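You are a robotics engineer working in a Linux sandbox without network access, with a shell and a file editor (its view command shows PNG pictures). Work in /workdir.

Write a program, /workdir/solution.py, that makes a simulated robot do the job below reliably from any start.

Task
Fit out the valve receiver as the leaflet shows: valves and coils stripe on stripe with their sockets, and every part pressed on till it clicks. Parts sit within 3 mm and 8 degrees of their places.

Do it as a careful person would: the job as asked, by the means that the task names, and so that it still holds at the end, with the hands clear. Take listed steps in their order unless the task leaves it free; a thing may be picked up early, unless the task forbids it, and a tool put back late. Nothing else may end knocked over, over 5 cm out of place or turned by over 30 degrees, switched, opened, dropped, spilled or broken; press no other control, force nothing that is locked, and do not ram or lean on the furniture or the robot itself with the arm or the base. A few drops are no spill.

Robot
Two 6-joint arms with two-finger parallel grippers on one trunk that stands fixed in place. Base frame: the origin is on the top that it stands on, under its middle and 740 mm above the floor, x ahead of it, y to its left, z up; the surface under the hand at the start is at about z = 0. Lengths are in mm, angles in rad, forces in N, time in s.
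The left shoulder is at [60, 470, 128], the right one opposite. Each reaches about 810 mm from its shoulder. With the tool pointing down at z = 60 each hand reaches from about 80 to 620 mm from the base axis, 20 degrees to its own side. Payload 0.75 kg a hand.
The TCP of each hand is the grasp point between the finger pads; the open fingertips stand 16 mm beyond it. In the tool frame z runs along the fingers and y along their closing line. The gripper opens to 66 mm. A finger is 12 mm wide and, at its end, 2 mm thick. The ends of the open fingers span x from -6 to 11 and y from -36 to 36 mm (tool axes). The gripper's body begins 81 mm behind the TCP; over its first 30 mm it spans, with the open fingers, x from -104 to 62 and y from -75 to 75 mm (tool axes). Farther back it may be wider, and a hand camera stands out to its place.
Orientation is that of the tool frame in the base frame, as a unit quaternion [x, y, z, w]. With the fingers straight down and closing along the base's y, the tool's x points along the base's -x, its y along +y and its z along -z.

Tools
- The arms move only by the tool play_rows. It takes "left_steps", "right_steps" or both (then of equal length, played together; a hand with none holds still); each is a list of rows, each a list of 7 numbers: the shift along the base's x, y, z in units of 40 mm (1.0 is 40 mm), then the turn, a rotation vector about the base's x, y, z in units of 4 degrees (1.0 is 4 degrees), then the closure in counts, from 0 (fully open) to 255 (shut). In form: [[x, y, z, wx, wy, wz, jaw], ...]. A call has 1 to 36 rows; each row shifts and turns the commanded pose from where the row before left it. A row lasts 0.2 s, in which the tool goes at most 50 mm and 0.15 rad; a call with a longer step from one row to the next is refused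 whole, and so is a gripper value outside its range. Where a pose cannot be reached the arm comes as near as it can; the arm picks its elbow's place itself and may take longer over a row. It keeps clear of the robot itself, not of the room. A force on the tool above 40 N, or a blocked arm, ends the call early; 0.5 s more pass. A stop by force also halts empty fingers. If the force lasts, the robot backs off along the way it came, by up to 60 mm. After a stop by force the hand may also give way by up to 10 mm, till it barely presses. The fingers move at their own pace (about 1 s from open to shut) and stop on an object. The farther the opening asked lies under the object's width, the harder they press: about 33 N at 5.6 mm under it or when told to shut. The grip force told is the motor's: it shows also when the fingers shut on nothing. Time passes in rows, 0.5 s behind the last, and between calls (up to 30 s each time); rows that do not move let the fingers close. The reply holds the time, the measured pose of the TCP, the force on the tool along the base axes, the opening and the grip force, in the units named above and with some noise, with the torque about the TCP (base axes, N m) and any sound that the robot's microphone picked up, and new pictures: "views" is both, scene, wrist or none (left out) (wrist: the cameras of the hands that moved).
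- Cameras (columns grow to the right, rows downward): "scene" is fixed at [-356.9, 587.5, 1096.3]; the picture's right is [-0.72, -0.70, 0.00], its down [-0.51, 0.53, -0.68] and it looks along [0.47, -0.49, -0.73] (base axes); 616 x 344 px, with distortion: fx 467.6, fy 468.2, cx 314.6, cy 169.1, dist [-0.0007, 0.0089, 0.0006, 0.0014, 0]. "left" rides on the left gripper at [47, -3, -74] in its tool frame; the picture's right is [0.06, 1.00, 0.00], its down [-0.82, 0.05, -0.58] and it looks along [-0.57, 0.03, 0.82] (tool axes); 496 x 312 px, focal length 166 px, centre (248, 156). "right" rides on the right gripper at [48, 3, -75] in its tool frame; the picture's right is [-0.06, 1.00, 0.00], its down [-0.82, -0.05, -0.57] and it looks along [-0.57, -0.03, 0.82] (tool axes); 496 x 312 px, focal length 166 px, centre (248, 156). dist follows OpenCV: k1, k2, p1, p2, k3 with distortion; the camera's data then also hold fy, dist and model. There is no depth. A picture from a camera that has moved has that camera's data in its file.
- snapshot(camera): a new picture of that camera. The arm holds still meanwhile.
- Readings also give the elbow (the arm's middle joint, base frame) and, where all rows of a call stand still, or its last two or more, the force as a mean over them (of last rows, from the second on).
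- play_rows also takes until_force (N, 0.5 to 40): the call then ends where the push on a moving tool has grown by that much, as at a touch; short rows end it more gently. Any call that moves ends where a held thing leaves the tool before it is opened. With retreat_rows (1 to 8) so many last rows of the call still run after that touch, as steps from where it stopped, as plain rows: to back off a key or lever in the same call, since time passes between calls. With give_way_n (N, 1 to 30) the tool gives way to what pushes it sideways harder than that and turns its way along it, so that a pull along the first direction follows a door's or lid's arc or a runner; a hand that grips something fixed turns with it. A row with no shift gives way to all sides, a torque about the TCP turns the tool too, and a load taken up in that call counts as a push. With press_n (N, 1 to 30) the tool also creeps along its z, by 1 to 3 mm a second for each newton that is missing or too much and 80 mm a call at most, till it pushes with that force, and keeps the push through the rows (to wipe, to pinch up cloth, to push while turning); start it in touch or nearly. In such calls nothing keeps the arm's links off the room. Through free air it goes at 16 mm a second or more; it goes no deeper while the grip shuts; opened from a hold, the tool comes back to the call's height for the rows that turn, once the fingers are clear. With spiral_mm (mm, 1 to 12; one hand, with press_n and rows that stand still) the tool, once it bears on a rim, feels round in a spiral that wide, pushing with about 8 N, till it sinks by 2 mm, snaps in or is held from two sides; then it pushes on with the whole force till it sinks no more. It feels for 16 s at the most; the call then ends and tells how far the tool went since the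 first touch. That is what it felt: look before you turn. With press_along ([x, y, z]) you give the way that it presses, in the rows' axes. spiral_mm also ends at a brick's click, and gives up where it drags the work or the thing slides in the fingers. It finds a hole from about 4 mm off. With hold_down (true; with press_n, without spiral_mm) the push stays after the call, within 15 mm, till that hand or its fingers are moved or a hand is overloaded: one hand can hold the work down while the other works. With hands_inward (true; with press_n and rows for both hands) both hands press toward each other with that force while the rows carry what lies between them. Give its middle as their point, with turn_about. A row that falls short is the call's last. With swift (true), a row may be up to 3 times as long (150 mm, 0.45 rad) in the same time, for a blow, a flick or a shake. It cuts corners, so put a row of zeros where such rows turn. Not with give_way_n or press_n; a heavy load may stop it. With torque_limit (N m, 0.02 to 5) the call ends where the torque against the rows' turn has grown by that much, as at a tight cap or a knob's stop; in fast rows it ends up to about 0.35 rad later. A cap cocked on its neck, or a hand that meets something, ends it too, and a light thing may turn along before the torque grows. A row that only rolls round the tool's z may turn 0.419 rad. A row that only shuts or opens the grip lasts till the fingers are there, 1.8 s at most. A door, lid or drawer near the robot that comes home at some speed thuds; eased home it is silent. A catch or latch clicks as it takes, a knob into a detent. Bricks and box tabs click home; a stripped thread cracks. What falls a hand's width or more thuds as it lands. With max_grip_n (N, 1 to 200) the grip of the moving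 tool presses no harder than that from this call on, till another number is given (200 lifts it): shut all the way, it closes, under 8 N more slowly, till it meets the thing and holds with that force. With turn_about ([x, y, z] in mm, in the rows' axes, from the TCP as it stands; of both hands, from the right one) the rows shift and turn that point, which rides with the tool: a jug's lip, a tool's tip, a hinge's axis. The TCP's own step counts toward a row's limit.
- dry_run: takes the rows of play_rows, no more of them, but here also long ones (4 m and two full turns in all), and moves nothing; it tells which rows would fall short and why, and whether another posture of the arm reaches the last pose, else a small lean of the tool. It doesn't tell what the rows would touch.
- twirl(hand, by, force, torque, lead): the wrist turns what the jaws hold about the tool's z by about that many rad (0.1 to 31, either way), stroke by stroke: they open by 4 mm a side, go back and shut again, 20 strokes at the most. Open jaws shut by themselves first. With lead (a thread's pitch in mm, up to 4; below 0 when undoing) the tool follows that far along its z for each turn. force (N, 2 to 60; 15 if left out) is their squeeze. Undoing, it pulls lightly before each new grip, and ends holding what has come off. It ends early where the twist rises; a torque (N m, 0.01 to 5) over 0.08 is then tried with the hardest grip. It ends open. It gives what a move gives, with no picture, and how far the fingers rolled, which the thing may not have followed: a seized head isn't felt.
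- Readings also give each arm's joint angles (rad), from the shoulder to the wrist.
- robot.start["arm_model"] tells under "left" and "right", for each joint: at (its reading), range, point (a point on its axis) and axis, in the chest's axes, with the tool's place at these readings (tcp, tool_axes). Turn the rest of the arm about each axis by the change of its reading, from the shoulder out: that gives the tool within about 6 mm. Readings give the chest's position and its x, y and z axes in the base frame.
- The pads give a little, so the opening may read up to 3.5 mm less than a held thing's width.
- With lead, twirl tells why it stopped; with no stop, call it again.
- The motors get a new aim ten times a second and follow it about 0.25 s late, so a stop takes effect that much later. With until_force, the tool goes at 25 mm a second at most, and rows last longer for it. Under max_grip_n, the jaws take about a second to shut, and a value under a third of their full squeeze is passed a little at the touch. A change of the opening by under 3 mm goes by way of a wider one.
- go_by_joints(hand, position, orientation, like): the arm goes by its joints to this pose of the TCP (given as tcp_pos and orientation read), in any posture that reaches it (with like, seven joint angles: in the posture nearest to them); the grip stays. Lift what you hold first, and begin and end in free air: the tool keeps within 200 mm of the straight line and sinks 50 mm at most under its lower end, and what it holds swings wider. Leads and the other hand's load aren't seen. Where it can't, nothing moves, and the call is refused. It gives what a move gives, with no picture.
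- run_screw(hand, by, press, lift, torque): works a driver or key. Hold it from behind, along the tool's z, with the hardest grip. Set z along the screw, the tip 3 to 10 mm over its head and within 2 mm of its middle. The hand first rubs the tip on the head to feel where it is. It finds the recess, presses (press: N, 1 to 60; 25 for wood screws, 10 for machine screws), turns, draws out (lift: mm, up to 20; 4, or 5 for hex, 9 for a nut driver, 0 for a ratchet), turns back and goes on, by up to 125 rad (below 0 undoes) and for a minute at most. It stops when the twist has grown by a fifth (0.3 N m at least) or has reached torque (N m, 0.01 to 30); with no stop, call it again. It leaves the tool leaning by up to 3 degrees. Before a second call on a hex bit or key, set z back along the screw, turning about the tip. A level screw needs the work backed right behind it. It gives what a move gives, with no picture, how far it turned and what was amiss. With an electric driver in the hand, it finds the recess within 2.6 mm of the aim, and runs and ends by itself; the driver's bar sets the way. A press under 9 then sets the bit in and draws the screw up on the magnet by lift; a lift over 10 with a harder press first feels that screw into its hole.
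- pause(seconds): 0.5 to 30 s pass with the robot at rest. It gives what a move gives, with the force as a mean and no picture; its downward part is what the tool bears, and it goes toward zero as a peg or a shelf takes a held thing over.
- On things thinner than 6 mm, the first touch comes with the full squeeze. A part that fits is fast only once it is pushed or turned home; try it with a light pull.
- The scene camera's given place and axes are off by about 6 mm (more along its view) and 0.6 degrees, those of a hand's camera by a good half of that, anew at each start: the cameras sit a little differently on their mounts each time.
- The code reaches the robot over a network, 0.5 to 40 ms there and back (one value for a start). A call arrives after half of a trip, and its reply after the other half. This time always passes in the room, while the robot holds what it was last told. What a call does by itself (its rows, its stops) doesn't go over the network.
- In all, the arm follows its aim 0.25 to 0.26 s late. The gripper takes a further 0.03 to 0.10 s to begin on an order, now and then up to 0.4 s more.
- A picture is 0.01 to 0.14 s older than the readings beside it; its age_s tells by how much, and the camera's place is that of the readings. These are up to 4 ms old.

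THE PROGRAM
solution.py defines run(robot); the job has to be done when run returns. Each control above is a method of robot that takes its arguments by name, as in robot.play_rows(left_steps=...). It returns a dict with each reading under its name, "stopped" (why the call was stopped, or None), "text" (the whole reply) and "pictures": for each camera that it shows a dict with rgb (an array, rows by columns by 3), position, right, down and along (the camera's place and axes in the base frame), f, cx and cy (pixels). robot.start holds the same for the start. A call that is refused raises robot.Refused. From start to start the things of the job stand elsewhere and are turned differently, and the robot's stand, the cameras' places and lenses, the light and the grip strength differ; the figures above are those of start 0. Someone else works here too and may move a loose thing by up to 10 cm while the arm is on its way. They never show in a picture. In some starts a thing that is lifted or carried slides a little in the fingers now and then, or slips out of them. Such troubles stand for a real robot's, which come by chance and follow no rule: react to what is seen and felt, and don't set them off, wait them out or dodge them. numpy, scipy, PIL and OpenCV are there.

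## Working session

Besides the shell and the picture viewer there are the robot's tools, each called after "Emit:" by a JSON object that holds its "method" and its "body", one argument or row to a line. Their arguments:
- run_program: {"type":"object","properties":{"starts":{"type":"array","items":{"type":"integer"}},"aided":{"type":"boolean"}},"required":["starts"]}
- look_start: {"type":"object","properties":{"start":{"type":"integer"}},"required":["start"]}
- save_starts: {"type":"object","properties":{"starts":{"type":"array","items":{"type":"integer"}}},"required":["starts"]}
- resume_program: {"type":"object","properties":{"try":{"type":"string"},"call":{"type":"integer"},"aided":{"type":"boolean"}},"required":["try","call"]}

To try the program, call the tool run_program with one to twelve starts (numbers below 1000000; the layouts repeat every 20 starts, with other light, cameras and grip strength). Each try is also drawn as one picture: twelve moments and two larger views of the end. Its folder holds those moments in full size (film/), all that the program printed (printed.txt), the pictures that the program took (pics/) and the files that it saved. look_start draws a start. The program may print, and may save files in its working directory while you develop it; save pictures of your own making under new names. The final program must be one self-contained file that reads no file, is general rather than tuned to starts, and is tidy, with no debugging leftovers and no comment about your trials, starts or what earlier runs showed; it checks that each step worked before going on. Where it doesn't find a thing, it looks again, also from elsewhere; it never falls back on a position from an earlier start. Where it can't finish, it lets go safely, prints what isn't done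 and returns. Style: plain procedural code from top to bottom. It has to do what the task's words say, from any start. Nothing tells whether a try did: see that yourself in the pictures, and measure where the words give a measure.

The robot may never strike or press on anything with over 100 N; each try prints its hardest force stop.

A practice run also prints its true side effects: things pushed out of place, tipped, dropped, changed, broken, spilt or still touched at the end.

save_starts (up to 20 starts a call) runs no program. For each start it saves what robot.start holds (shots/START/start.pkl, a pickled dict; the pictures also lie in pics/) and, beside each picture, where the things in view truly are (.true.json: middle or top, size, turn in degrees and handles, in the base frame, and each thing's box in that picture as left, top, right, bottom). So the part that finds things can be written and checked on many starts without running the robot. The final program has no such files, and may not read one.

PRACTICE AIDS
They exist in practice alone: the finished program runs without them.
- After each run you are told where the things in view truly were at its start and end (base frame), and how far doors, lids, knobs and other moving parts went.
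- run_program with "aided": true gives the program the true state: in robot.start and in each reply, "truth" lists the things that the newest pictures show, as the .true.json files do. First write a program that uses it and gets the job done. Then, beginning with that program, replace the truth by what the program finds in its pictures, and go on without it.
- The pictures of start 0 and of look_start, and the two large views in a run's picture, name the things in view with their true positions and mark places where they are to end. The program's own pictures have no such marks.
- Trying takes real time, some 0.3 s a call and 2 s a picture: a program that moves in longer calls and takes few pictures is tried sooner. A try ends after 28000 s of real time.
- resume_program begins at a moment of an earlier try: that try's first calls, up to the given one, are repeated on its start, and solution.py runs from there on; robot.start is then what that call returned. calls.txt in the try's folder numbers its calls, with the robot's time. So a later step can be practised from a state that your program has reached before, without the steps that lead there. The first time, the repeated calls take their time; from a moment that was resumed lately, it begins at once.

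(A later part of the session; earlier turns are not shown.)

```bash
cd /workdir; sed -n 520,1080p solution.py
```

```text
def line_path(hand, start, goal, step=25.0):
    """Joint readings along a straight line of the tool, or None if the arm cannot follow it."""
    change = difference(goal, start)
    count = int(max(np.linalg.norm(change[3:]) / step, np.linalg.norm(change[:3]) / (0.004 * step))) + 1
    path = joints_for(hand, np.array([nudged(start, change * i / count) for i in range(count + 1)]))
    return list(path[1:]) if leeway(path[1:]).min() > 0 and np.abs(np.diff(path, axis=0)).max() < 0.6 else None


def joint_path(hand, start, goal):
    poses = forward(hand.side, np.linspace(start, goal, 7))
    steps = np.array([difference(a, b) for a, b in zip(poses, poses[1:])])
    count = int(6 * max(np.linalg.norm(steps[:, :3], axis=1).max() / 0.13,
                        np.linalg.norm(steps[:, 3:], axis=1).max() / 42)) + 1
    return list(np.linspace(start, goal, count + 1)[1:])


def move(step):
    return np.r_[0, 0, 0, step]


def nudge(hand, steps, **options):
    """Plays steps of the tool, each a turn and a shift in the base's axes."""
    rows = []
    for step in steps:
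        count = int(max(np.linalg.norm(step[:3]) / 0.135, np.linalg.norm(step[3:]) / 30)) + 1
        rows += [[*step[3:] / 40 / count, *np.degrees(step[:3]) / 4 / count, hand.jaw]] * count
    return play(hand, rows, **options)


def push(hand):
    """How much more the tool is borne than when it last came down freely."""
    return world.reading[hand.side + "_ft_force"][2] - hand.idle


def outward(hand):
    return unit((tool(hand)[:3, 3] - SHOULDERS[hand.side]) * [1, 1, 0])


def draw_in(hand):
    """Bends an arm that stands stretched out, drawing its hand back at the same height."""
    if leeway(read_joints(hand)) < 0:
        m = shift(*-100 * outward(hand)) @ tool_pose(world.reading, hand.side)
        like = np.insert(backward(hand.side, m) * JOINT_SIGNS[hand.side], 2, 0)
        take_reply(robot.go_by_joints(hand=hand.side, position=m[:3, 3].tolist(), like=like.tolist(),
                                      orientation=list(world.reading[hand.side + "_orientation"])))


def swoop(hand, goal, sway):
    """Rises and comes down again on goal; coming the same way each time, the joints' friction repeats itself. Tells
    whether the tool got near without meeting anything."""
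    way = joints_for(hand, np.array([raised(tool(hand), SWOOP), raised(goal, SWOOP), goal]))
    if (way < JOINT_LOW - 0.12).any() or (way > JOINT_HIGH + 0.05).any() or np.abs(way - read_joints(hand)).max() > 0.8:
        return False
    up, aside = move(UP * SWOOP), move(np.cross(UP, outward(hand)) * sway)
    nudge(hand, [up, difference(goal, tool(hand)) + aside, -aside - up / 4] + [-up / 4] * 3 + [STILL])
    hand.slack = np.clip(np.linalg.solve(jacobian(hand.side, read_joints(hand)), -up), -JOINT_PLAY, JOINT_PLAY)
    borne = hand.idle + push(hand)
    hand.idle = min(borne, 4)
    return not world.reading["stopped"] and borne < 9 and np.linalg.norm(tool(hand)[:3, 3] - goal[:3, 3]) < 26


def set_opening(hand, width):
    hand.jaw = jaw_count(width)
    nudge(hand, [STILL] * 2, max_grip_n=200)


# ---------------------------------------------------------------- pictures and edges

FOCAL, CENTRE, WIDTH, HEIGHT = 166.0, np.array([247.5, 155.5]), 496, 312
# straight stretches of the outline of the finger on the +y side, with the finger to their one side
FINGER_RIM = np.array([[[0.4, 0, 15.5], [7.2, 0.1, 15.7]], [[8.9, 3.2, 13.9], [15.3, 15.5, -16.4]],
                       [[24.8, 10.5, -44], [26, 23.4, -44.1]], [[-22, 5.9, -43.4], [-2.1, 0.3, 12.7]],
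                       [[10.3, 6.1, -41.9], [8.7, 5.8, -34.9]], [[17.8, 7.4, -51.3], [10.8, 6.8, -43.8]],
                       [[3.5, 7.4, -56.3], [14.9, 7.6, -56.1]]])


def project(camera, points):
    p = (np.asarray(points) - camera[:3, 3]) @ camera[:3, :3]
    return p[..., :2] / np.maximum(p[..., 2:], 1e-3) * FOCAL + CENTRE


def rays_of(camera, pixels):
    return unit(np.concatenate([(pixels - CENTRE) / FOCAL, np.ones(pixels.shape[:-1] + (1,))], -1) @ camera[:3, :3].T)


def log_colour(rgb):
    return np.log(np.asarray(rgb, np.float32) + 20)


def sample(image, pixels):
    flat = np.clip(pixels, -9, 9999).astype(np.float32).reshape(-1, 2)
    if not len(flat):
        return np.zeros(pixels.shape[:-1] + image.shape[2:], image.dtype)
    grid = np.vstack([flat, np.zeros((-len(flat) % 256, 2), np.float32)]).reshape(-1, 256, 2)
    values = cv2.remap(image, grid, None, cv2.INTER_LINEAR, borderMode=cv2.BORDER_REPLICATE)
    return values.reshape((-1,) + image.shape[2:])[:len(flat)].reshape(pixels.shape[:-1] + image.shape[2:])


def finger_mask(camera_mount, width, margin=2):
    """1 where the picture shows a finger, and along the picture's border."""
    mask = np.zeros((HEIGHT, WIDTH), np.uint8)
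    corners = np.array([[(x, y + width / 2, z) for x in (x0, x1) for y in (y0, y1)] for z, x0, x1, y0, y1 in FINGER])
    corners[0, :, 0] += [2, 2, -1, -1]
    corners[1:3, :, 0] += [2, 2, -1, -1]
    for sign in (-1, 1):
        for pair in zip(corners, corners[1:]):
            pixels = np.clip(project(camera_mount, np.vstack(pair) * [1, sign, 1]), -3000, 3000)
            cv2.fillConvexPoly(mask, cv2.convexHull(np.rint(pixels).astype(np.int32)), 1)
    mask = cv2.dilate(mask, np.ones((2 * margin + 1,) * 2))
    mask[:2] = mask[-2:] = mask[:, :2] = mask[:, -2:] = 1
    return mask.astype(np.float32)


def model_edges(own, others, camera, mask, spacing=3.0):
    """The visible edge points of own, their outward normals in the picture, and what lies inside and outside."""
    origin = camera[:3, 3]
    pieces = [outline(s, origin, spacing / FOCAL) for s in own]
    points, tangents = np.vstack([p[0] for p in pieces]), np.vstack([p[1] for p in pieces])
    owner = np.concatenate([np.full(len(p[0]), i) for i, p in enumerate(pieces)])
    pixels = project(camera, points)
    keep = ((points - origin) @ camera[:3, 2] > 15) & (sample(mask, pixels) < 0.1)
    points, tangents, owner, pixels = points[keep], tangents[keep], owner[keep], pixels[keep]
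    normals = unit(project(camera, points + 0.1 * tangents) - pixels)[:, ::-1] * [-1, 1]
    rays = rays_of(camera, np.vstack([pixels, pixels - 0.8 * normals, pixels + 0.8 * normals]))
    depth, index, colour, glassy = (a.reshape((3, len(points)) + a.shape[1:]) for a in cast(own + others, origin, rays))
    clear, shiny = np.array([(s.side is GLASS, s.side is MIRROR) for s in own])[owner].T
    flip, i = np.where(clear, glassy[2], index[2] == owner), np.arange(len(points))
    inner, outer = (1 + flip, i), (2 - flip, i)
    foreign = (index[outer] < 0) | (index[outer] >= len(own))
    stark = np.linalg.norm(log_colour(colour[1]) - log_colour(colour[2]), axis=1) > 0.1
    keep = np.where(clear, glassy[inner] & ~glassy[outer] & (index[1] == index[2]) & foreign,
                    (index[inner] == owner) & (foreign | stark | shiny & (index[1] != index[2])))
    keep &= depth[0] > np.linalg.norm(points - origin, axis=1) - 1
    edges = dict(points=points, normals=np.where(flip[:, None], -normals, normals), inner=colour[inner],
                 outer=colour[outer], foreign=foreign, clear=clear, shiny=shiny)
    return Record(**{name: values[keep] for name, values in edges.items()})


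def find_edges(image, pixels, edges, reach):
    """Offset along each normal to the edge that is most like the expected one, a weight for it, and how well such an
    edge would show there. What lies behind the model is taken from the picture."""
    offsets = np.arange(-reach - 2.5, reach + 2.51, 0.5)
    profile = sample(image, pixels[:, None] + offsets[None, :, None] * edges.normals[:, None])
    logs, behind, offsets = log_colour(profile), profile[:, 8:], offsets[4:-4]
    contrast, change = logs[:, 6:-2] - logs[:, 2:-6], profile[:, 5:-3] - profile[:, 3:-5]
    steps = (np.where(edges.foreign[:, None, None], logs[:, 8:], log_colour(edges.outer)[:, None])
             - log_colour(np.where(edges.clear[:, None, None], tinted(behind), edges.inner[:, None])))
    steps = np.where(edges.shiny[:, None, None], 0.45 * unit(contrast), steps)
    size, wanted = np.linalg.norm(steps, axis=2), unit(steps)
    along, slope = (contrast * wanted).sum(2), (change * wanted).sum(2)
    fit = along - 0.5 * np.sqrt(np.maximum((contrast ** 2).sum(2) - along ** 2, 0))
    match = np.minimum(fit / (0.5 * np.maximum(size, 0.25)), 1.2)
    peak = (slope[:, 1:-1] >= slope[:, :-2]) & (slope[:, 1:-1] > slope[:, 2:])
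    score = peak * match[:, 1:-1] * np.exp(-(offsets[1:-1] / reach) ** 2)
    i, k = np.arange(len(pixels)), score.argmax(1) + 1
    a, b, c = slope[i, k - 1], slope[i, k], slope[i, k + 1]
    found = offsets[k] + 0.5 * np.clip(0.5 * (a - c) / np.minimum(a - 2 * b + c, -1e-6), -1, 1)
    weight = np.clip(2 * match[i, k] - 0.4, 0, 1) * (score.max(1) > 0)
    return found, weight, np.maximum(np.clip(size[:, len(offsets) // 2] / 0.35, 0, 1) ** 2, weight)


def edge_motion(camera, points, normals, pivot):
    """How far each edge point moves along its normal when it is nudged about the pivot."""
    p = (points - camera[:3, 3]) @ camera[:3, :3]
    slope = np.c_[normals, -(normals * p[:, :2]).sum(1) / p[:, 2]] * FOCAL / p[:, 2:] @ camera[:3, :3].T
    return np.c_[np.cross(points - pivot, slope), slope]


def robust_step(motion, found, weight, reach, stiffness, strain):
    """The step that best explains the edge offsets, against a spring that is already strained."""
    step = np.zeros(motion.shape[1])
    for _ in range(4):
        trust = weight / (1 + ((found - motion @ step) / (0.3 * reach)) ** 2) ** 2
        information = motion.T @ (motion * trust[:, None])
        step = np.linalg.solve(information + stiffness, motion.T @ (trust * found) - stiffness @ strain)
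    return step, trust, information


def coarse_turn(image, pixels, edges, reach):
    """The turn of the camera, up to reach degrees, that lays the most model edges on edges of the picture."""
    soft = cv2.GaussianBlur(log_colour(image), (0, 0), 1.2)
    gradient = np.dstack([cv2.Sobel(soft, -1, 1, 0), cv2.Sobel(soft, -1, 0, 1)]) / 8
    some = slice(None, None, len(pixels) // 300 + 1)
    steps, normals = (log_colour(edges.outer) - log_colour(edges.inner))[some], edges.normals[some]
    wanted = (np.c_[steps * normals[:, :1], steps * normals[:, 1:]] / (0.2 * (steps ** 2).sum(1) + 0.004)[:, None])
    rays = rays_of(np.eye(4), pixels[some])
    pans = np.radians(np.arange(-reach, reach + 0.01, 0.7))
    best = (-1, None)
    for roll in np.radians(np.arange(-reach, reach + 0.01, 1.5)):
        turns = np.array([turn((a, b, roll)) for a in pans for b in pans])
        spots = np.rint(project(np.eye(4), np.einsum("rij,nj->rni", turns, rays))).astype(int)
        seen = gradient[np.clip(spots[..., 1], 0, HEIGHT - 1), np.clip(spots[..., 0], 0, WIDTH - 1)]
        scores = np.clip(np.einsum("rnk,nk->rn", seen, wanted.astype(np.float32)), -0.3, 1).mean(1)
        best = max(best, (scores.max(), turns[scores.argmax()].T), key=lambda pair: pair[0])
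    return best[1]


# ---------------------------------------------------------------- calibration

# how far a hand's errors seem to change if the board slides on the table
BOARD_SLIDE = np.diag(np.r_[np.zeros(8), 0.015, 7, 7, np.zeros(7)] ** 2)


def new_hand(side):
    picture = robot.start["pictures"][side]
    camera = pose(turn(turn_vector(np.c_[picture["right"], picture["down"], picture["along"]])), picture["position"])
    spread = np.r_[np.radians([1.0, 1.0, 1.0, 3.0, 2.0, 4.0]), np.radians([0.8, 0.8, 1.0]), [16, 16, 4],
                   np.radians([0.4, 0.4, 0.4]), [4, 3, 4]]
    hand = Record(side=side, mount=inverse(tool_pose(robot.start, side)) @ camera, errors=np.zeros(18),
                  covariance=np.diag(spread ** 2), slack=np.zeros(6), idle=0.0, jaw=0.0, held=None, grip=np.eye(4))
    calibrate_mount(hand, picture["rgb"])
    return hand


def learn(hand, sensitivity, innovation, noise):
    """One Kalman update of the hand's errors."""
    gain = hand.covariance @ sensitivity.T @ np.linalg.inv(sensitivity @ hand.covariance @ sensitivity.T + noise)
    hand.errors = hand.errors + gain @ innovation
    hand.covariance = (np.eye(18) - gain @ sensitivity) @ hand.covariance


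def calibrate_mount(hand, rgb):
    """Finds how the camera sits on the hand from the outline of the open fingers."""
    image = rgb.astype(np.float32)
    along = FINGER_RIM[:, 1] - FINGER_RIM[:, 0]
    points = (FINGER_RIM[:, :1] + np.linspace(0, 1, 12)[:, None] * along[:, None]).reshape(-1, 3)
    points, along = points + [0, FULL_OPENING / 2, 0], np.repeat(along, 12, 0)
    points, along = np.vstack([points, points * [1, -1, 1]]), np.vstack([along, along * [-1, 1, -1]])
    stiffness, fits = np.diag([1e4] * 3 + [0.05] * 3), []
    for start in [(0, 0, 0)] + [tuple(7 * sign * axis) for axis in np.eye(3) for sign in (-1, 1)]:
        camera = shift(*start) @ hand.mount
        for reach in (20, 14, 9, 6, 4, 2):
            pixels = project(camera, points)
            normals = unit(project(camera, points + 0.01 * along) - pixels)[:, ::-1] * [1, -1]
            edges = Record(normals=normals, inner=0 * normals[:, :1] + BLACK, outer=0 * normals[:, :1] + (85, 85, 85),
                           **dict.fromkeys(("foreign", "clear", "shiny"), np.zeros(len(points), bool)))
            found, weight, _ = find_edges(image, pixels, edges, reach)
            weight = weight * ((pixels > 2) & (pixels < [WIDTH - 3, HEIGHT - 3])).all(1)
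            step, trust, information = robust_step(-edge_motion(camera, points, normals, camera[:3, 3]), found,
                                                   weight, reach, stiffness, difference(camera, hand.mount))
            camera = nudged(camera, step)
        fits.append((trust.mean(), camera, information))
    quality, camera, information = max(fits, key=lambda fit: fit[0])
    if quality > 0.35:
        noise = 3 * np.linalg.inv(information + stiffness) + np.diag([0.002] * 3 + [0.3] * 3) ** 2
        learn(hand, np.eye(18)[12:], difference(camera, mount(hand)), noise)


def fit_camera(view, camera, doubt, others, mask):
    """Lays the receiver's edges on the view's from this pose of its camera on. Returns how well they lie there, the
    pose, and what the fit tells about it."""
    stiffness, reaches = np.linalg.inv(2 * doubt), (3, 2, 1.5)
    edges = model_edges(world.receiver, others, camera, mask)
    if len(edges.points) < 100:
        return 0.0, camera, stiffness
    blur = np.degrees(np.sqrt(np.diag(doubt)[:3].max() + np.diag(doubt)[3:].max() / 200 ** 2))
    if blur > 0.5:
        camera = camera @ pose(coarse_turn(view.image, project(camera, edges.points), edges, min(11, 1 + 2.5 * blur)))
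        reaches = (6, 5, 4, 3, 2, 1.5)
    for reach in reaches:
        if reach in (6, 4):
            edges = model_edges(world.receiver, others, camera, mask)
        found, weight, _ = find_edges(view.image, project(camera, edges.points), edges, reach)
        step, trust, information = robust_step(-edge_motion(camera, edges.points, edges.normals, camera[:3, 3]),
< truncated lines 265-296 >
...era = camera
        learn(hand, sensitivity, difference(camera, expected), scatter + 4 * np.linalg.inv(information))
        view.mount = mount(hand)
    return view


def look(hand):
    picture = take_reply(robot.snapshot(camera=hand.side))["pictures"][hand.side]
    view = locate_camera(hand, picture["rgb"])
    set_against(view)
    return view


# ---------------------------------------------------------------- colours

PIXELS = np.stack(np.meshgrid(np.arange(0.5, WIDTH, 2), np.arange(0.5, HEIGHT, 2)), -1)
PALETTE = np.array([BLACK, (66, 68, 68), MIRROR, (140, 36, 32), (28, 85, 42), (140, 108, 25), (30, 44, 100),
                    (75, 36, 28), (75, 36, 12)], np.float32)
VIVID = np.std(log_colour(PALETTE), 1)
PITCH = 4.0


def unlikeness(image, expected, darkest, brightest, palest, tolerance):
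    """How far each pixel is from the expected colour, which may be shaded, lit or paled within these limits."""
    wanted = log_colour(expected * np.clip(image.sum(-1) / expected.sum(-1), darkest, brightest)[..., None])
    logs = log_colour(image)
    tone, wanted_tone = logs - logs.mean(-1, keepdims=True), wanted - wanted.mean(-1, keepdims=True)
    strength = np.clip((tone * wanted_tone).sum(-1) / ((wanted_tone ** 2).sum(-1) + 1e-6), palest, 2 - palest)
    off_tone = ((tone - strength[..., None] * wanted_tone) ** 2).sum(-1)
    return np.log1p(((logs - wanted).mean(-1) ** 2 / 9 + off_tone) / tolerance ** 2)


def set_against(view):
    """Notes in the view how far the fixed things are, its white-balanced picture, and where that shows others."""
    solids = world.receiver + world.fixtures + TABLE
    solids += [s for part in world.parts if part.seated for s in placed(part.pose, part.kind.solids)]
    depth, _, colour, _ = cast(solids, view.camera[:3, 3], rays_of(view.camera, PIXELS).reshape(-1, 3))
    view.depth, expected = (cv2.resize(np.float32(values).reshape(*PIXELS.shape[:2], -1), (WIDTH, HEIGHT))
                            for values in (np.minimum(depth, 2000), colour))
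    image, expected = cv2.GaussianBlur(view.image, (0, 0), 0.6), cv2.GaussianBlur(expected, (0, 0), 1.0)
    ratio = np.log((image + 1) / (expected + 1))[view.mask == 0][::7]
    tones = ratio - ratio.mean(1, keepdims=True)
    plain = np.argsort(np.abs(tones).sum(1) + view.depth[view.mask == 0][::7] / 2000)[:len(tones) // 3]
    view.balanced = image / np.exp(np.median(tones[plain], 0) + np.percentile(ratio[plain].mean(1), 70))
    tolerance = 0.035 + 0.07 * cv2.morphologyEx(log_colour(expected), cv2.MORPH_GRADIENT, np.ones((3, 3))).max(2)
    view.strange = np.min([unlikeness(view.balanced, np.roll(expected, by, (0, 1)), 0.55, 1.2, 0.9, tolerance)
                           for by in ((0, 0), (1, 1), (1, -1), (-1, 1), (-1, -1))], 0).clip(0, 3)


def likeness(colours, strange, shade):
    """How much more these colours look like a shade of the palette than like the background."""
    return np.clip(strange - unlikeness(colours, PALETTE[shade], 0.5, 1.9, 0.55, 0.035 + 0.15 * VIVID[shade]), -1.5, 2)


def sight(view, points):
    """Where the view shows these points, and how well."""
    pixels, back = project(view.camera, points), view.camera[:3, 3] - points
    far = np.linalg.norm(back, axis=-1)
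    seen = (1 - sample(view.mask, pixels)) * (sample(view.depth, pixels) > far - 6) * (back @ view.camera[:3, 2] < 0)
    return pixels, np.float32(seen * np.minimum(250 / far, 1.2) ** 2 * np.clip(back[..., 2] / far / 0.3 - 1.3, 0, 1))


def probes(kind, rotation):
    """Points on and round a part that is turned so, from its middle, with a weight and a shade for each."""
    solids = placed(pose(rotation) @ shift(0, 0, -kind.length / 2), kind.solids)
    step = PITCH * (1 + (kind.length > 50))
    places = np.dstack(np.meshgrid(*[np.arange(-80, 81, step)] * 2)).reshape(-1, 2)
    rays = unit(np.c_[places, np.full(len(places), -3000)])
    depth, index, colours, _ = cast(solids, 3000 * UP, rays)
    points, colours = 3000 * UP + rays[index >= 0] * depth[index >= 0, None], colours[index >= 0]
    if rotation[2, 2] > 0.9:
        core = (np.arange(20, kind.length - 10, 5) - kind.length / 2)[:, None] * rotation[:, 2]
        points = np.vstack([points, core])
        colours = np.vstack([colours] + [cast(solids, p + [0, 200, 0], -np.eye(3)[1:2])[2] for p in core])
    shades = np.linalg.norm(log_colour(colours)[:, None] - log_colour(PALETTE), axis=2).argmin(1)
    weights = (0.3 + VIVID[shades]) / np.sqrt(np.bincount(shades)[shades])
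    gaps = np.linalg.norm(places[:, None] - points[:, :2], axis=2)
    ring = np.abs(gaps.min(1) - 5 - 1.3 * step) < step / 2
    nearest = gaps[ring].argmin(1)
    return (np.vstack([points, np.c_[places[ring], points[nearest, 2]]]),
            np.r_[weights / weights.sum(), np.full(len(nearest), -0.9 / len(nearest))], np.r_[shades, shades[nearest]])


def colour_merit(kind, m, views):
    """How much the colours in the views speak for a part of this kind at m."""
    points, weights, shades = probes(kind, m[:3, :3])
    total, seen = np.zeros(len(points)), 0.4
    for view in views:
        pixels, worth = sight(view, points + apply(m, UP * kind.length / 2))
        total += worth * likeness(sample(view.balanced, pixels), sample(view.strange, pixels), shades)
        seen = seen + worth
    return weights @ np.where(weights > 0, total / seen, np.maximum(total / seen, 0))


def pin_sign(m, view):
    """How clearly the view shows a crystal's two pins below m."""
    across = np.arange(-1.5, 1.6, 0.5)[:, None] + [-3, 0, 3]
    points = np.array([[[[(x + dx, 0, z) for z in (2, 4, 6)] for dx in row] for row in across] for x in (-6.2, 6.2)])
    pixels, worth = sight(view, apply(m, points.reshape(-1, 3)).reshape(points.shape))
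    left, middle, right = np.moveaxis(log_colour(sample(view.image, pixels)).mean(-1), 2, 0)
    ridges = np.maximum(np.minimum(middle - left, middle - right), np.minimum(left - middle, right - middle))
    return worth.min() * np.clip(6 * ridges.mean(2).min(0).max(), 0, 1)


def mouth_sign(m, view):
    """How much the foot of a can at m looks open: dull grey, where a closed end would mirror the ground."""
    points = apply(m, rz(np.arange(0, 6.2, 0.4)) @ [10, 0, 0])
    pixels, worth = sight(view, points)
    rays = unit(points - view.camera[:3, 3])
    facing = rays @ m[:3, 2]
    mirrored = cast(world.receiver + TABLE, m[:3, 3], rays - 2 * facing[:, None] * m[:3, 2])[2]
    colours = sample(view.balanced, pixels)
    signs = unlikeness(colours, mirrored, 0.6, 1.1, 0.5, 0.04) - unlikeness(colours, PALETTE[1], 0.6, 1.25, 1, 0.04)
    return np.mean(worth * (facing > 0.35) * signs.clip(-1, 1))


# ---------------------------------------------------------------- fitting parts to pictures

def frame_of(view, in_hand):
    return view.camera @ inverse(view.mount) if in_hand else np.eye(4)


def fit_solids(solids, start, views, others, stiffness, reaches, in_hand=False):
    """Lays the solids' edges on those of the views. Returns their pose and the share of edges found in each view."""
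    m = start
    for reach in reaches:
        motions, matches = [], []
        for view in views:
            frame = frame_of(view, in_hand)
            edges = model_edges(placed(frame @ m, solids), others, view.camera, view.mask, 2.0)
            matches.append(find_edges(view.image, project(view.camera, edges.points), edges, reach))
            motions.append(edge_motion(inverse(frame) @ view.camera, apply(inverse(frame), edges.points),
                                       edges.normals, m[:3, 3]))
        found, weight, _ = np.hstack(matches)
        step = robust_step(np.vstack(motions), found, weight, reach, stiffness, difference(m, start))[0]
        m = nudged(m, step)
    return m, np.array([weight @ np.exp(-(found - motion @ step) ** 2) / (showing.sum() + 10)
                        for motion, (found, weight, showing) in zip(motions, matches)])


def fit_part(part, start, views, others, springs, reaches, in_hand=False):
    """Fits the part from the pose start on. springs: how stiffly it is held there, in turn and in place."""
    kind, middle = part.kind, shift(0, 0, part.kind.length / 2)
    stiffness = np.diag(np.array(springs, float))
    stiffness[:3, :3] += 1e6 * (kind.turn_step < 90) * np.outer(start[:3, 2], start[:3, 2])
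    solids = placed(inverse(middle) @ pose(rz(part.stripe)), kind.solids)
    m, shares = fit_solids(solids, start @ middle, views, others, stiffness, reaches, in_hand)
    return m @ inverse(middle), shares


def stripe_seen(part):
    return part.evidence.max() > 0.4


def stripe_signs(part, m, view, others):
    """For each degree round the base of the part at m, how much the view speaks for or against a stripe there."""
    out, origin = rz(np.radians(np.arange(360))) @ [0, -1, 0], view.camera[:3, 3]
    points = apply(m, out * part.kind.stripe + np.array([18.5, 21, 23.5, 26])[:, None, None] * UP)
    rays, pixels = unit(points - origin), project(view.camera, points)
    facing = -((rays @ m[:3, :3]) * out).sum(2)
    solids = others + placed(m, [s for s in part.kind.solids if s.pose[2, 3] > 30])
    before = np.linalg.norm(points - origin, axis=2) - cast(solids, origin, rays.reshape(-1, 3))[0].reshape(4, -1)
    seen = (facing > 0.05) & (sample(view.mask, pixels) < 0.5) & (before < 3) & (rays @ view.camera[:3, 2] > 0)
    across = unit(pixels[3] - pixels[0])[:, ::-1] * [1, -1]
    width = np.abs(((np.roll(pixels[1], 6, 0) - np.roll(pixels[1], -6, 0)) * across).sum(1))
    gaps = np.array([-1, -0.25, 0, 0.25, 1])[:, None, None, None] * across * (0.5 * width + 1.6)[:, None]
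    white = np.log(15 + (sample(view.image, pixels + gaps).min(3) * seen).sum(1) / np.maximum(seen.sum(0), 1))
    ridge, square = white[1:4].mean(0) - white[[0, 4]].max(0) - 0.2, facing[1] / np.clip(facing.max(), 0.25, 0.8)
    worth = np.minimum(width / 1.6, 1) ** 2 * np.clip(seen.sum(0) - 1, 0, 2) / 2
    return worth * np.where(ridge > 0, 1.5 * ridge * np.clip(4 * square - 1, 0, 1),
                            2 * ridge.clip(-0.2) * np.clip(4 * square - 2.4, 0, 1))


def look_for_stripe(part, m, view, others):
    """Gathers what the view tells of the white stripe, and places the stripe where it is seen or may be hidden."""
    angles = np.radians(np.arange(360))
    part.evidence = part.evidence + stripe_signs(part, m, view, others)
    if stripe_seen(part):
        weights = np.maximum(part.evidence - 0.3 * part.evidence.max(), 0)
        weights *= np.abs(wrap(angles - angles[part.evidence.argmax()])) < 0.3
        part.stripe = np.angle(weights @ np.exp(1j * angles))
    else:
        part.stripe = angles[::15][(np.exp(4 * np.cos(angles[::15, None] - angles)) @ part.evidence).argmax()]


def square_to_stripe(part):
    """Spins the frame of an upright part so that its stripe lies at one of the headings from which it is gripped."""
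    degrees = round((np.degrees(part.stripe) + 7.5) % 15 - 7.5) * int(not lies(part.pose))
    part.pose, part.stripe = part.pose @ pose(rz(np.radians(degrees))), part.stripe - np.radians(degrees)
    part.evidence = np.roll(part.evidence, -degrees)


def surroundings(part):
    return world.receiver + TABLE + [s for other in resting_parts([part])
                                     for s in placed(other.pose, other.kind.solids)]


def middle_of(part):
    return apply(part.pose, UP * part.kind.length / 2)


def lies(m):
    return np.abs(m[..., 2, 2]) < 0.6


def judge(part, start, views, reaches, level=False):
    """Fits the resting part to the views from start on; if level, it keeps its height and tilt. Returns its pose, and
    how well edges and colours agree."""
    springs = (1e6, 1e6, 60, 0.03, 0.03, 50) if level else (100, 100, 60, 0.03, 0.03, 0.15)
    m, shares = fit_part(part, start, views, surroundings(part), springs, reaches)
    return m, shares.sum() / (len(shares) + 0.2) + 0.2 * colour_merit(part.kind, m, views)


def levelled(kind, m):
    """The pose near m in which the part would stand, or a crystal lie, squarely on what is under it; or None."""
    axis, middle = m[:3, 1 if lies(m) else 2], apply(m, UP * kind.length / 2)
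    under = 500 - cast(world.receiver + TABLE, np.r_[middle[:2], 500], -UP[None])[0][0]
    sunk = bool(kind.stripe) and min(abs(under - RING_TOP), abs(under - SOCKET_TOP)) < 0.3
    height = under + (kind.lying if lies(m) else kind.length / 2 - sunk * (RING_TOP - RING_FOOT))
    if abs(axis[2]) < 0.95 or abs(middle[2] - height) > 8 or lies(m) and kind.turn_step < 90:
        return None
    rotation = turn(np.cross(axis, UP) * np.sign(axis[2])) @ m[:3, :3]
    return pose(rotation, (*middle[:2], height)) @ shift(0, 0, -kind.length / 2)


def best_fit(part, views, fits):
    """The best of these fits, or a level one near it unless that is clearly worse."""
    m, promise = max(fits, key=lambda fit: fit[1])
    starts = [start for start in (levelled(part.kind, m), levelled(part.kind, part.pose)) if start is not None]
    level = [judge(part, start, views, (6, 4, 3, 2, 1.5), True) for start in starts]
    return max(level + [(m, promise)], key=lambda fit: fit[1] + 0.07 * (fit[0] is not m))


def wider_fit(part, views, fit):
    """The fit, or a clearly better one with the part cocked to a side, as on a rim, or with a crystal turned round."""
    middle = shift(0, 0, (part.kind.length + part.kind.pins) / 2)
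    turns = [turn(fit[0][:3, :3] @ rz(a) @ [0.33, 0, 0]) for a in np.radians(HEADINGS[::4])]
    starts = [raised(pose(rotation @ fit[0][:3, :3], (fit[0] @ middle)[:3, 3]), 5) for rotation in turns]
    if part.kind.turn_step == 90:
        starts += [nudged(fit[0] @ middle, np.r_[0, 0, a, 0, 0, 0]) for a in np.radians(HEADINGS[2::2])]
    fits = [judge(part, start @ inverse(middle), views, (8, 6, 4, 3, 2, 1.5)) for start in starts]
    return max([fit] + fits, key=lambda other: other[1] + 0.08 * (other is fit))


def end_for_end(kind):
    return pose(ry(np.pi), UP * (kind.length + kind.pins))


def tell_ends(part, views, all_views):
    """Weighs what the views tell of which end of a lying part is which, and turns it round if they speak for that."""
    kind, options = part.kind, []
    if not lies(part.pose):
        part.ends = 1.0
        return
    for start in (part.pose, part.pose @ end_for_end(kind)):
        m, promise = judge(part, start, views, (4, 3, 2, 1.5))
        sign = mouth_sign if kind.pins == 0 else pin_sign if kind.turn_step == 90 else lambda *_: 0
        options.append((promise + 0.2 * sum(sign(m, view) for view in all_views), m, promise))
    margin = part.ends + options[0][0] - options[1][0]
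    _, part.pose, part.promise = options[int(margin < 0)]
    part.ends, part.evidence = abs(margin), part.evidence * (margin >= 0)


def see_part(part, view):
    """Refines the pose of a resting part by one more view. Tells whether the view shows it there."""
    m, promise = best_fit(part, [view], [judge(part, part.pose, [view], reaches)
```

```bash
cd /workdir; sed -n 1080,1560p solution.py
```

```text
    m, promise = best_fit(part, [view], [judge(part, part.pose, [view], reaches)
                                         for reaches in ((4, 3, 2, 1.5), (10, 7, 5, 3, 2, 1.5))])
    if 0.15 < promise < (0.62 if part.kind.turn_step == 90 else 0.4):
        m, promise = wider_fit(part, [view], (m, promise))
    if promise < 0.36:
        return False
    moved = np.linalg.norm(apply(m, UP * part.kind.length / 2) - middle_of(part))
    part.ends *= m[:3, 2] @ part.pose[:3, 2] > 0.9
    part.pose, part.views = m, [view] if moved > 4 else part.views[-2:] + [view]
    part.pose, part.promise = best_fit(part, part.views, [judge(part, m, part.views, (2, 1.5))])
    if part.ends < 0.4:
        tell_ends(part, [view], [view])
    if part.kind.stripe:
        part.evidence *= moved < (5 if lies(m) else 12)
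        look_for_stripe(part, part.pose, view, surroundings(part))
        square_to_stripe(part)
    return True


def swing_shows(hand, view):
    """Whether the view tells how far the held part has swung: not on a crystal's face, nor on a part seen end on."""
    kind = hand.held.kind
    sight_line = unit(apply(hand.grip, UP * kind.length / 2) - view.mount[:3, 3])
    return kind.turn_step < 90 and (abs(sight_line @ hand.grip[:3, 2]) < 0.945 or kind.length < kind.widest)


def fit_grip(hand, start, view):
    """The held part's pose in the tool's frame, fitted from start on, and the share of its edges that the view shows.
    What the view tells little of is held more stiffly."""
    give = 0.02 if hand.held.kind.turn_step < 90 else 6
    springs = (2000, 30 if swing_shows(hand, view) else 6e4, 600, give, 0.3, give)
    m, shares = fit_part(hand.held, start, [view], surroundings(hand.held), springs, (8, 6, 4, 3, 2, 1.5), True)
    return m, shares[0]


def see_grip(hand, view):
    """Finds how the part lies in the fingers, where it may have swung, slid or stayed askew; the farther it would have
    turned, the clearer that must show. Tells whether the view shows it."""
    part, fits = hand.held, []
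    across = unit(np.cross(hand.grip[:3, 2], [0, 1, 0]))
    for swing, slip, skew in ((0, 0, 0), (0, 7, 0), (0, -7, 0), (0.25, 0, 0), (-0.25, 0, 0), (0, 0, 0.25),
                              (0, 0, -0.25), (0, 14, 0), (0, -14, 0), (0.5, 0, 0), (-0.5, 0, 0)):
        start = shift(*PAD) @ pose(ry(swing) @ turn(skew * across)) @ shift(*-PAD) @ hand.grip @ shift(0, 0, -slip)
        if not swing or swing_shows(hand, view):
            fits.append(fit_grip(hand, start, view))
        if fits[0][1] > 0.58:
            break
    else:
        if part.kind.turn_step == 90:
            starts = [hand.grip @ end_for_end(part.kind)] + [shift(0, 0, out) @ hand.grip for out in (3, 6)]
            fits += [fit_grip(hand, start, view) for start in starts]
    turned = [min(np.linalg.norm(m[:3, 2] - fits[0][0][:3, 2]), 0.5) for m, _ in fits]
    doubts = np.r_[0, 0.45 * np.array(turned[1:]) + (0.05 if part.kind.turn_step < 90 else 0.12)]
    m, share = fits[np.argmax([share for _, share in fits] - doubts)]
    if share > 0.28:
        hand.grip = m
    if part.kind.stripe:
        part.evidence *= 0.3
        look_for_stripe(part, frame_of(view, True) @ hand.grip, view, surroundings(part))
    return share > 0.28


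# ---------------------------------------------------------------- moving clear of things

CELL, MAP_CORNER, MAP_SIZE = 2.0, np.array([-160.0, -720.0]), (480, 720)
MARGINS = (3, 6, 10, 16, 24, 34)
TIP_NEED = np.where(finger_points(0)[:, 2] > 4, 0.8, 3.0)


def cells_of(points):
    return np.clip(((points[..., :2] - MAP_CORNER) / CELL + 0.5).astype(np.int32), 0, np.array(MAP_SIZE) - 1)


def with_solids(heights, solids):
    """The height map with these solids on it; all that lies under a solid counts as taken."""
    heights = heights.copy()
    for s in solids:
        points, patch = skin(s, 1000), np.zeros(MAP_SIZE, np.uint8)
        cv2.fillConvexPoly(patch, cv2.convexHull(np.ascontiguousarray(cells_of(points)[:, ::-1])), 1)
        np.maximum(heights, points[:, 2].max(), out=heights, where=patch > 0)
    return heights


def resting_parts(without=()):
    return [part for part in world.parts if not part.hand and not any(part is other for other in without)]


def part_solids():
    return [s for part in resting_parts() for s in placed(part.pose, part.kind.hull)]


def terrain(without=(), more=()):
    """The height map with the parts on it, as it is and widened by each of the margins."""
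    solids = [s for part in resting_parts(without)
              for s in placed(part.pose, part.kind.hull + part.kind.berth * part.seated)]
    layers = [with_solids(world.heights, solids + list(more))]
    for growth in np.diff(np.round(np.r_[0, MARGINS] / CELL - 0.1)).astype(int):
        layers.append(cv2.dilate(layers[-1], cv2.getStructuringElement(cv2.MORPH_ELLIPSE, (2 * growth + 1,) * 2)))
    return np.dstack(layers)


def height_at(ground, points):
    cells = cells_of(points)
    return ground[cells[..., 0], cells[..., 1]]


def margins_kept(ground, points, need):
    """How many of the margins each set of points keeps, with need (mm) to spare above the ground; -1 if it touches."""
    return ((points[..., 2] - need)[..., None] >= height_at(ground, points)).all(-2).sum(-1) - 1


def forearm_points(hand, q):
    along = (rz(q[..., 0]) @ ry(q[..., 1] + q[..., 2]))[..., None, :, 2]
    return apply(tool_at(hand, q), [[0, 0, -HAND_LENGTH]]) - np.linspace(0, FOREARM, 13)[:, None] * along


def hand_room(ground, poses, width):
    """0 where the hand does not fit, 1 where it only just does, up to 5 where it has plenty of room."""
    return np.clip(np.minimum(margins_kept(ground, apply(poses, finger_points(width)), TIP_NEED) + 1,
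                              margins_kept(ground, apply(poses, BODY_POINTS), 7) - 1), 0, 5)


def other_hand(hand):
    return world.hands["left" if hand.side == "right" else "right"]


def free_to_travel(hand, ground, q, margin=5):
    """Whether hand, forearm and load are clear of the ground and of the other arm at each of these readings."""
    points = [BODY_POINTS, finger_points(FULL_OPENING)]
    points += [apply(hand.grip, hand.held.kind.points)] if hand.held else []
    points, forearm = apply(tool_at(hand, q), np.vstack(points)), forearm_points(hand, q)
    free = (margins_kept(ground, points, 22) >= margin) & (margins_kept(ground, forearm, 50) > margin)
    free &= leeway(q) > -0.08
    other = other_hand(hand)
    joints = read_joints(other)
    balls = np.vstack([forearm_points(other, joints), apply(tool_at(other, joints), [[0, 0, -40], [-30, 0, -115]])])
    own = np.concatenate([points[..., ::4, :], forearm], -2)
    return free & (np.linalg.norm(own[..., None, :] - balls, axis=-1).min((-1, -2)) > 115)


def ladder(hand, q):
    """Readings that lead up from q: straight up as far as the arm reaches, and then by its shoulder or its elbow."""
    rungs = [q]
    for _ in range(12):
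        above = joints_for(hand, raised(tool_at(hand, rungs[-1]), 22))
        straight = leeway(above) > 0 and above[2] > (0.82 if len(rungs) > 2 else 0.62)
        smooth = np.abs(above - rungs[-1]).max() < 0.3
        if not (straight and smooth):
            above = rungs[-1] + [0, -0.05, 0.03 * (len(rungs) > 5), 0, 0, 0]
        if leeway(above) < min(leeway(rungs[-1]), 0):
            above = rungs[-1] + [0, 0, -0.07, 0, 0.07 * (rungs[-1][4] < JOINT_HIGH[4] - 0.07), 0]
        rungs.append(above)
    return np.array(rungs)


def route(hand, ground, start, goal, margin):
    """A path of joint readings from start to goal that goes up, across and down, no higher than needed; or None."""
    up, down = ladder(hand, start), ladder(hand, goal)
    starts, ends = (np.nonzero(free_to_travel(hand, ground, rungs, margin))[0] for rungs in (up, down))
    pairs = [(i, j) for i in starts[::2] for j in ends[::2]]
    for i, j in sorted(pairs, key=lambda pair: (sum(pair), max(pair))):
        across = joint_path(hand, up[i], down[j])
        if free_to_travel(hand, ground, np.linspace(up[i], down[j], 2 * len(across) + 1), margin).all():
            return list(up[1:i + 1]) + across + list(down[:j][::-1])
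    return None


def parking_pose(hand):
    side = np.sign(SHOULDERS[hand.side][1])
    return pose(leaning(-10 * side, 0), SHOULDERS[hand.side] + [230, -40 * side, 130])


def detour(hand, ground, start, goal):
    """A path of joint readings from start to goal by way of the parking pose; or None."""
    parked = joints_for(hand, parking_pose(hand))
    there, onward = route(hand, ground, start, parked, 3), route(hand, ground, parked, goal, 3)
    return there and onward and there + onward


def short_cut(hand, ground, m):
    """A straight path to a pose near by, if the hand has about as much room on the way as at its ends; or None."""
    path = line_path(hand, tool(hand), m, 15.0) if np.linalg.norm(m[:3, 3] - tool(hand)[:3, 3]) < 140 else None
    if path is None or hand.held:
        return None
    room = hand_room(ground, tool_at(hand, np.array([read_joints(hand)] + path)), FULL_OPENING * (1 - hand.jaw / 255))
    return path if room.min() >= np.clip(min(room[0], room[-1]), 3, 4) else None


def travel(hand, ground, m):
    """Takes the tool to m. Tells whether it got there."""
    goal = joints_for(hand, m)
    for _ in range(2 * (leeway(goal) > -1e-6)):
        start = read_joints(hand)
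        path = (short_cut(hand, ground, m) or route(hand, ground, start, goal, 5) or route(hand, ground, start, goal, 3)
                or detour(hand, ground, start, goal))
        if path is None or not drive(hand, path):
            return False
        if np.linalg.norm(tool(hand)[:3, 3] - m[:3, 3]) < 24:
            return True
    return False


def rise(hand, ground):
    """Lifts the hand until it is well clear of everything."""
    rungs = ladder(hand, read_joints(hand))
    free = free_to_travel(hand, ground, rungs)
    return drive(hand, list(rungs[1:max(free.argmax(), 2) + 1 if free.any() else 7]))


def slide(hand, m, step=25.0):
    """Takes the tool to m along a straight line. Tells whether it got there."""
    path = line_path(hand, tool(hand), m, step)
    return path is not None and drive(hand, path)


def park(hand, ground):
    rest = parking_pose(hand)
    return np.linalg.norm(tool(hand)[:3, 3] - rest[:3, 3]) < 40 or travel(hand, ground, rest)


# ---------------------------------------------------------------- choosing where to look from

def view_worth(ground, cameras, mask, points, facing=UP):
    """How well each camera sees each point on a surface with this facing, from 0 to 1, and from which direction."""
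    local = apply(inverse(cameras), points)
    depth = np.maximum(local[..., 2], 1)
    column, row = np.moveaxis(local[..., :2] / depth[..., None] * FOCAL + CENTRE, -1, 0)
    free = 1 - mask[row.clip(0, HEIGHT - 1).astype(int), column.clip(0, WIDTH - 1).astype(int)]
    back = cameras[:, None, :3, 3] - points
    for height in (20, 45, 80):
        on_the_way = points + back * (height / np.maximum(back[..., 2:], 1))
        free = free * (on_the_way[..., 2] > height_at(ground[..., 0], on_the_way))
    sharp = np.minimum(230 / np.sqrt(depth * np.linalg.norm(back, axis=2)), 1.15) ** 2
    square = np.clip(((unit(back) * facing).sum(-1) - 0.35) / 0.35, 0, 1)
    return np.float32(free * sharp * square), np.float32(unit(back))


def choose_views(hands, ground, points, count, taken=(), facing=UP):
    """Hands and tool poses that together show the points best, beyond what the views already taken show."""
    options = []
    middle, spread = points.mean(0), np.ptp(points, axis=0) / 2 + 140
    for hand in hands:
        random = np.random.default_rng(len(taken))
        places = np.c_[middle[:2] + spread[:2] * random.uniform(-1, 1, (3000, 2)), random.uniform(150, 250, 3000)]
        poses = pose(leaning(random.uniform(-180, 180, 3000), random.uniform(-28, 22, 3000)), places)
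        q = joints_for(hand, poses)
        usable = np.nonzero((leeway(q) > 0.08) & (np.abs(q[:, 3]) < 1) & (np.abs(q[:, 5]) < 2.4))[0][:900]
        usable = usable[free_to_travel(hand, ground, q[usable])][:450]
        mask = finger_mask(mount(hand), FULL_OPENING, 10)
        mask[:12] = mask[:, :12] = mask[:, -12:] = 1
        options += [(hand, m, worth, directions) for m, worth, directions
                    in zip(poses[usable], *view_worth(ground, poses[usable] @ mount(hand), mask, points, facing))]
    if not options:
        return []
    worth, directions = np.array([o[2] for o in options]), np.array([o[3] for o in options])
    fresh, covered, chosen = np.ones_like(worth), np.zeros(len(points)), []
    known = [[result[0] for result in view_worth(ground, view.camera[None], view.mask, points, facing)]
             for view in taken]
    while len(chosen) < count:
        if known:
            seen, seen_from = known.pop()
        else:
            chosen.append(((1 - np.exp(-worth * fresh)) @ np.exp(-covered)).argmax())
            seen, seen_from = worth[chosen[-1]] * fresh[chosen[-1]], directions[chosen[-1]]
        covered += seen
        fresh *= 1 - np.minimum(seen, 0.9) * np.exp(((directions * seen_from).sum(2) - 1) / 0.07)
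    return [options[i][:2] for i in chosen]


def look_over(ground, points, count, taken, facing=UP):
    """Takes this many more pictures of the points."""
    stations, views = choose_views(world.hands.values(), ground, points, count, taken, facing), []
    for hand in world.hands.values():
        left = [m for owner, m in stations if owner is hand]
        if left:
            park(other_hand(hand), ground)
        while left:
            joints = joints_for(hand, np.array(left))
            m = left.pop(np.abs((joints - read_joints(hand)) * [3, 3, 2, 1, 1, 1]).max(1).argmin())
            hand.jaw = 0.0
            if travel(hand, ground, m):
                views.append(look(hand))
        park(hand, ground)
    return views


def table_points(ground, low, high, step):
    """Points where the middle of a part may be, between these corners."""
    places = np.stack(np.meshgrid(*[np.arange(a, b, step) for a, b in zip(low, high)]), -1).reshape(-1, 2)
    heights = height_at(ground[..., 0], places)
    return np.c_[places, heights + 15][heights < SOCKET_TOP + 1]


# ---------------------------------------------------------------- finding the parts

LEVELS = np.array([4.0, 10, 16, 22, 29, 39, 52, 66, 80, 93, 108])
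WORK_AREA, UNKNOWN_HEIGHT = np.array([300, 410]), 120.0


def fused(views, images, points):
    """For each point the weighted mean of what the views' images hold where they show it, and the sum of weights."""
    total, weights = 0, 0
    for view, image in zip(views, images):
        pixels, worth = sight(view, points)
        total, weights = total + sample(image, pixels) * worth[..., None], weights + worth
    return total / (weights[..., None] + 0.4), weights


def floor_between(low, high):
    """A grid of points on the table, the board and the deck, with the board's edge smoothed to a ramp."""
    places = np.dstack(np.meshgrid(*[np.arange(a, b, PITCH) for a, b in zip(low, high)], indexing="ij"))
    heights = height_at(with_solids(np.zeros(MAP_SIZE, np.float32), world.receiver[:2]), places)
    ramped = cv2.GaussianBlur(np.minimum(heights, BOARD_TOP), (0, 0), 2.5)
    return np.dstack([places, np.where(heights > BOARD_TOP, heights, ramped)])


def clutter_depth(views, floor):
    """How deep each point of the floor lies within a wide stretch that is unseen or covered by something unknown."""
    strange, weights = fused(views, [view.strange[..., None] for view in views], floor + 8 * UP)
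    covered = (strange[..., 0] * (weights + 0.4) >= 2.2 * weights) | (weights < 0.05)
    disc = cv2.getStructuringElement(cv2.MORPH_ELLIPSE, (17, 17))
    return cv2.distanceTransform(cv2.morphologyEx(np.uint8(covered), cv2.MORPH_OPEN, disc), cv2.DIST_L2, 3) * PITCH


def colour_volume(views, floor):
    """For each shade of the palette, each level and each point of the floor, how much the views speak for it."""
    kernels = [np.ones((3, 3) if vivid > 0.2 else (1, 1)) for vivid in VIVID]
    images = (np.dstack([cv2.dilate(likeness(view.balanced, view.strange, shade), kernel)
                         for shade, kernel in enumerate(kernels)]) for view in views)
    volume = fused(views, images, floor + LEVELS[:, None, None, None] * UP)[0]
    return np.pad(np.moveaxis(volume, -1, 0), [(0, 0), (0, 0), (20, 20), (20, 20)])


def attitudes(kind):
    """The ways in which a part may rest: its turn, and the height of its middle."""
    spins = rz(np.radians(HEADINGS))
    upright = [(spin, kind.length / 2) for spin in spins[:12 if kind.turn_step == 90 else 1]]
    return upright + [(spin @ rx(np.pi / 2), kind.lying) for spin in spins]


def merit_maps(kind, volume):
    """For each attitude and each point of the floor, how much the colours speak for a part of this kind."""
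    maps = np.zeros((len(attitudes(kind)), *np.subtract(volume.shape[2:], 40)), np.float32)
    for merit, (rotation, height) in zip(maps, attitudes(kind)):
        merit -= 0.4 * (kind.length < 50 and height > 12)
        for point, weight, shade in zip(*probes(kind, rotation)):
            i, j = np.rint(point[:2] / PITCH).astype(int) + 20
            layer = volume[shade, np.abs(LEVELS - height - point[2]).argmin(), i:i + len(merit), j:j + merit.shape[1]]
            merit += weight * (layer if weight > 0 else np.maximum(layer, 0))
    return maps


def best_views(views, point, count):
    worth = [sight(view, point + [[0, 0, 22], [15, 0, 22], [-15, 0, 22], [0, 15, 22], [0, -15, 22]])[1].mean()
             for view in views]
    return [views[i] for i in np.argsort(worth)[::-1][:count] if worth[i] > 0.3 * max(worth)]


def next_guess(kind, merits, floor):
    """A part in the best pose of the merit maps, which is taken out of them."""
    ways = attitudes(kind)
    way, i, j = np.unravel_index(merits.argmax(), merits.shape)
    rotation, height = ways[way]
    part = new_part(kind, pose(rotation, floor[i, j] + UP * height) @ shift(0, 0, -kind.length / 2))
    near = np.linalg.norm(floor - floor[i, j], axis=2) < 0.25 * kind.length + 6
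    for merit, (other, _) in zip(merits, ways):
        merit[near] -= 9 if other[:, 2] @ rotation[:, 2] > 0.4 else 0.12
    return part


def likely_guesses(kind):
    """Parts of this kind in the places that are made for it."""
    places = [(*place, height) for name, place, height in STEPS if name == kind.name]
    places += [(*ring, RING_FOOT) for ring in RINGS if kind.stripe]
    return [new_part(kind, world.board @ pose(rz(-np.pi / 2), place)) for place in places]


def try_guess(part, views):
    part.views = best_views(views, middle_of(part), 5)
    if part.views:
        part.pose, part.promise = judge(part, part.pose, part.views, (6, 4, 3, 2, 1.5))
    if part.promise > 0.35:
        part.pose, part.promise = best_fit(part, part.views, [(part.pose, part.promise)])


def overlapping(part, others):
    """Whether the part would be within one of the others; a can may stand over a seated valve."""
    others = [other for other in others if not (part.kind.pins == 0 and other.seated and other.kind.stripe)]
    axis = apply(part.pose, np.linspace(0.25, 0.85, 4)[:, None] * part.kind.length * UP)
    return distance([s for other in others for s in placed(other.pose, other.kind.hull)], axis).min() < 3


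def pick_out(wanted, views, floor):
    """The likeliest part for each of the wanted kinds, the large ones first; they keep off the parts already known."""
    volume, crowded, found = colour_volume(views, floor), clutter_depth(views, floor) > 8, []
    for narrowest, widest in ((31, 99), (25, 31), (0, 25)):
        missing = [name for name in wanted if narrowest < KINDS[name].widest + 9 * (KINDS[name].length > 50) <= widest]
        known, guesses = [part for part in world.parts + found if not part.hand], []
        taken = with_solids(cv2.dilate(world.heights, np.ones((7, 7))),
                            [s for part in known for s in placed(raised(part.pose, 30), part.kind.hull)])
        for name in dict.fromkeys(missing):
            merits = merit_maps(KINDS[name], volume)
            merits[:, crowded | (height_at(taken, floor) > floor[..., 2] + 22)] = -9
            guesses += [next_guess(KINDS[name], merits, floor) for _ in range(10 + 6 * missing.count(name))]
            guesses += [part for part in likely_guesses(KINDS[name]) if not overlapping(part, known)]
        for part in guesses:
            try_guess(part, views)
        for name in dict.fromkeys(missing):
            best = sorted((part for part in guesses if part.kind.name == name), key=lambda guess: -guess.promise)
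            for part in best[:3] if best[missing.count(name) - 1].promise < 0.66 else ():
                if part.promise > 0.15:
                    part.pose, part.promise = wider_fit(part, part.views, (part.pose, part.promise))
        for part in sorted(guesses, key=lambda guess: -guess.promise):
            if part.kind.name in missing and part.views and not overlapping(part, known):
                missing.remove(part.kind.name)
                known.append(part)
                found.append(part)
                tell_ends(part, part.views, views)
    return found


def wary_terrain():
    """The terrain for travel while parts may stand anywhere."""
    ground = terrain()
    ground[..., 1:] = np.maximum(ground[..., 1:], UNKNOWN_HEIGHT)
    return ground


def survey(low, high, count, taken=()):
    """This many more views of the table between these corners."""
    ground = wary_terrain()
    points = table_points(ground, low, high, np.sqrt(np.prod(high - low) / 450))
    points[::5, 2] += 60
    return look_over(ground, points, count, list(taken))


def look_closer(parts, taken):
    """More views of these parts, and into the ends of those that are cans."""
    ends = np.array([apply(part.pose, UP * height) for part in parts for height in (0, part.kind.length)])
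    facing = [sign * part.pose[:3, 2] if part.kind.pins == 0 and lies(part.pose) else UP
              for part in parts for sign in (-1, 1)]
    return look_over(wary_terrain(), ends + 3 * np.array(facing), min(len(parts) + 1, 6), taken, np.array(facing))


def take_in(views, low, high):
    """Adds the missing parts that the views show between these corners, looking again where they leave a doubt."""
    floor = floor_between(low, high)
    for enough in (0.62, 0.56, 0.5, 0.42):
        found = pick_out(world.missing, views, floor)
        for part in found:
            if part.promise > enough and part.ends > enough - 0.47:
                world.parts.append(part)
                world.missing.remove(part.kind.name)
                for view in part.views if part.kind.stripe else ():
                    look_for_stripe(part, part.pose, view, surroundings(part))
        doubtful = [part for part in found if part.promise > 0.35 and not any(part is known for known in world.parts)]
        if not world.missing or enough < 0.45:
            return
        views = views + (look_closer(doubtful, views) if doubtful else [])
        if sum(part.promise > 0.5 for part in doubtful) < len(world.missing):
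            views = views + survey(low, high, 2, views)


def work_area():
    return world.board[:2, 3] - WORK_AREA, world.board[:2, 3] + WORK_AREA


def search_everywhere():
    take_in(survey(*work_area(), 16), *work_area())


def find_lost():
    """Looks for each part that was not where it should be: first near there, then everywhere."""
    for part in [part for part in world.parts if part.lost]:
        world.parts = [other for other in world.parts if other is not part]
        others, place, known = world.missing, middle_of(part), len(world.parts)
        world.missing = [part.kind.name]
        take_in(survey(place[:2] - 140, place[:2] + 140, 5), place[:2] - 150, place[:2] + 150)
        if world.missing:
            search_everywhere()
        for found in world.parts[known:]:
```

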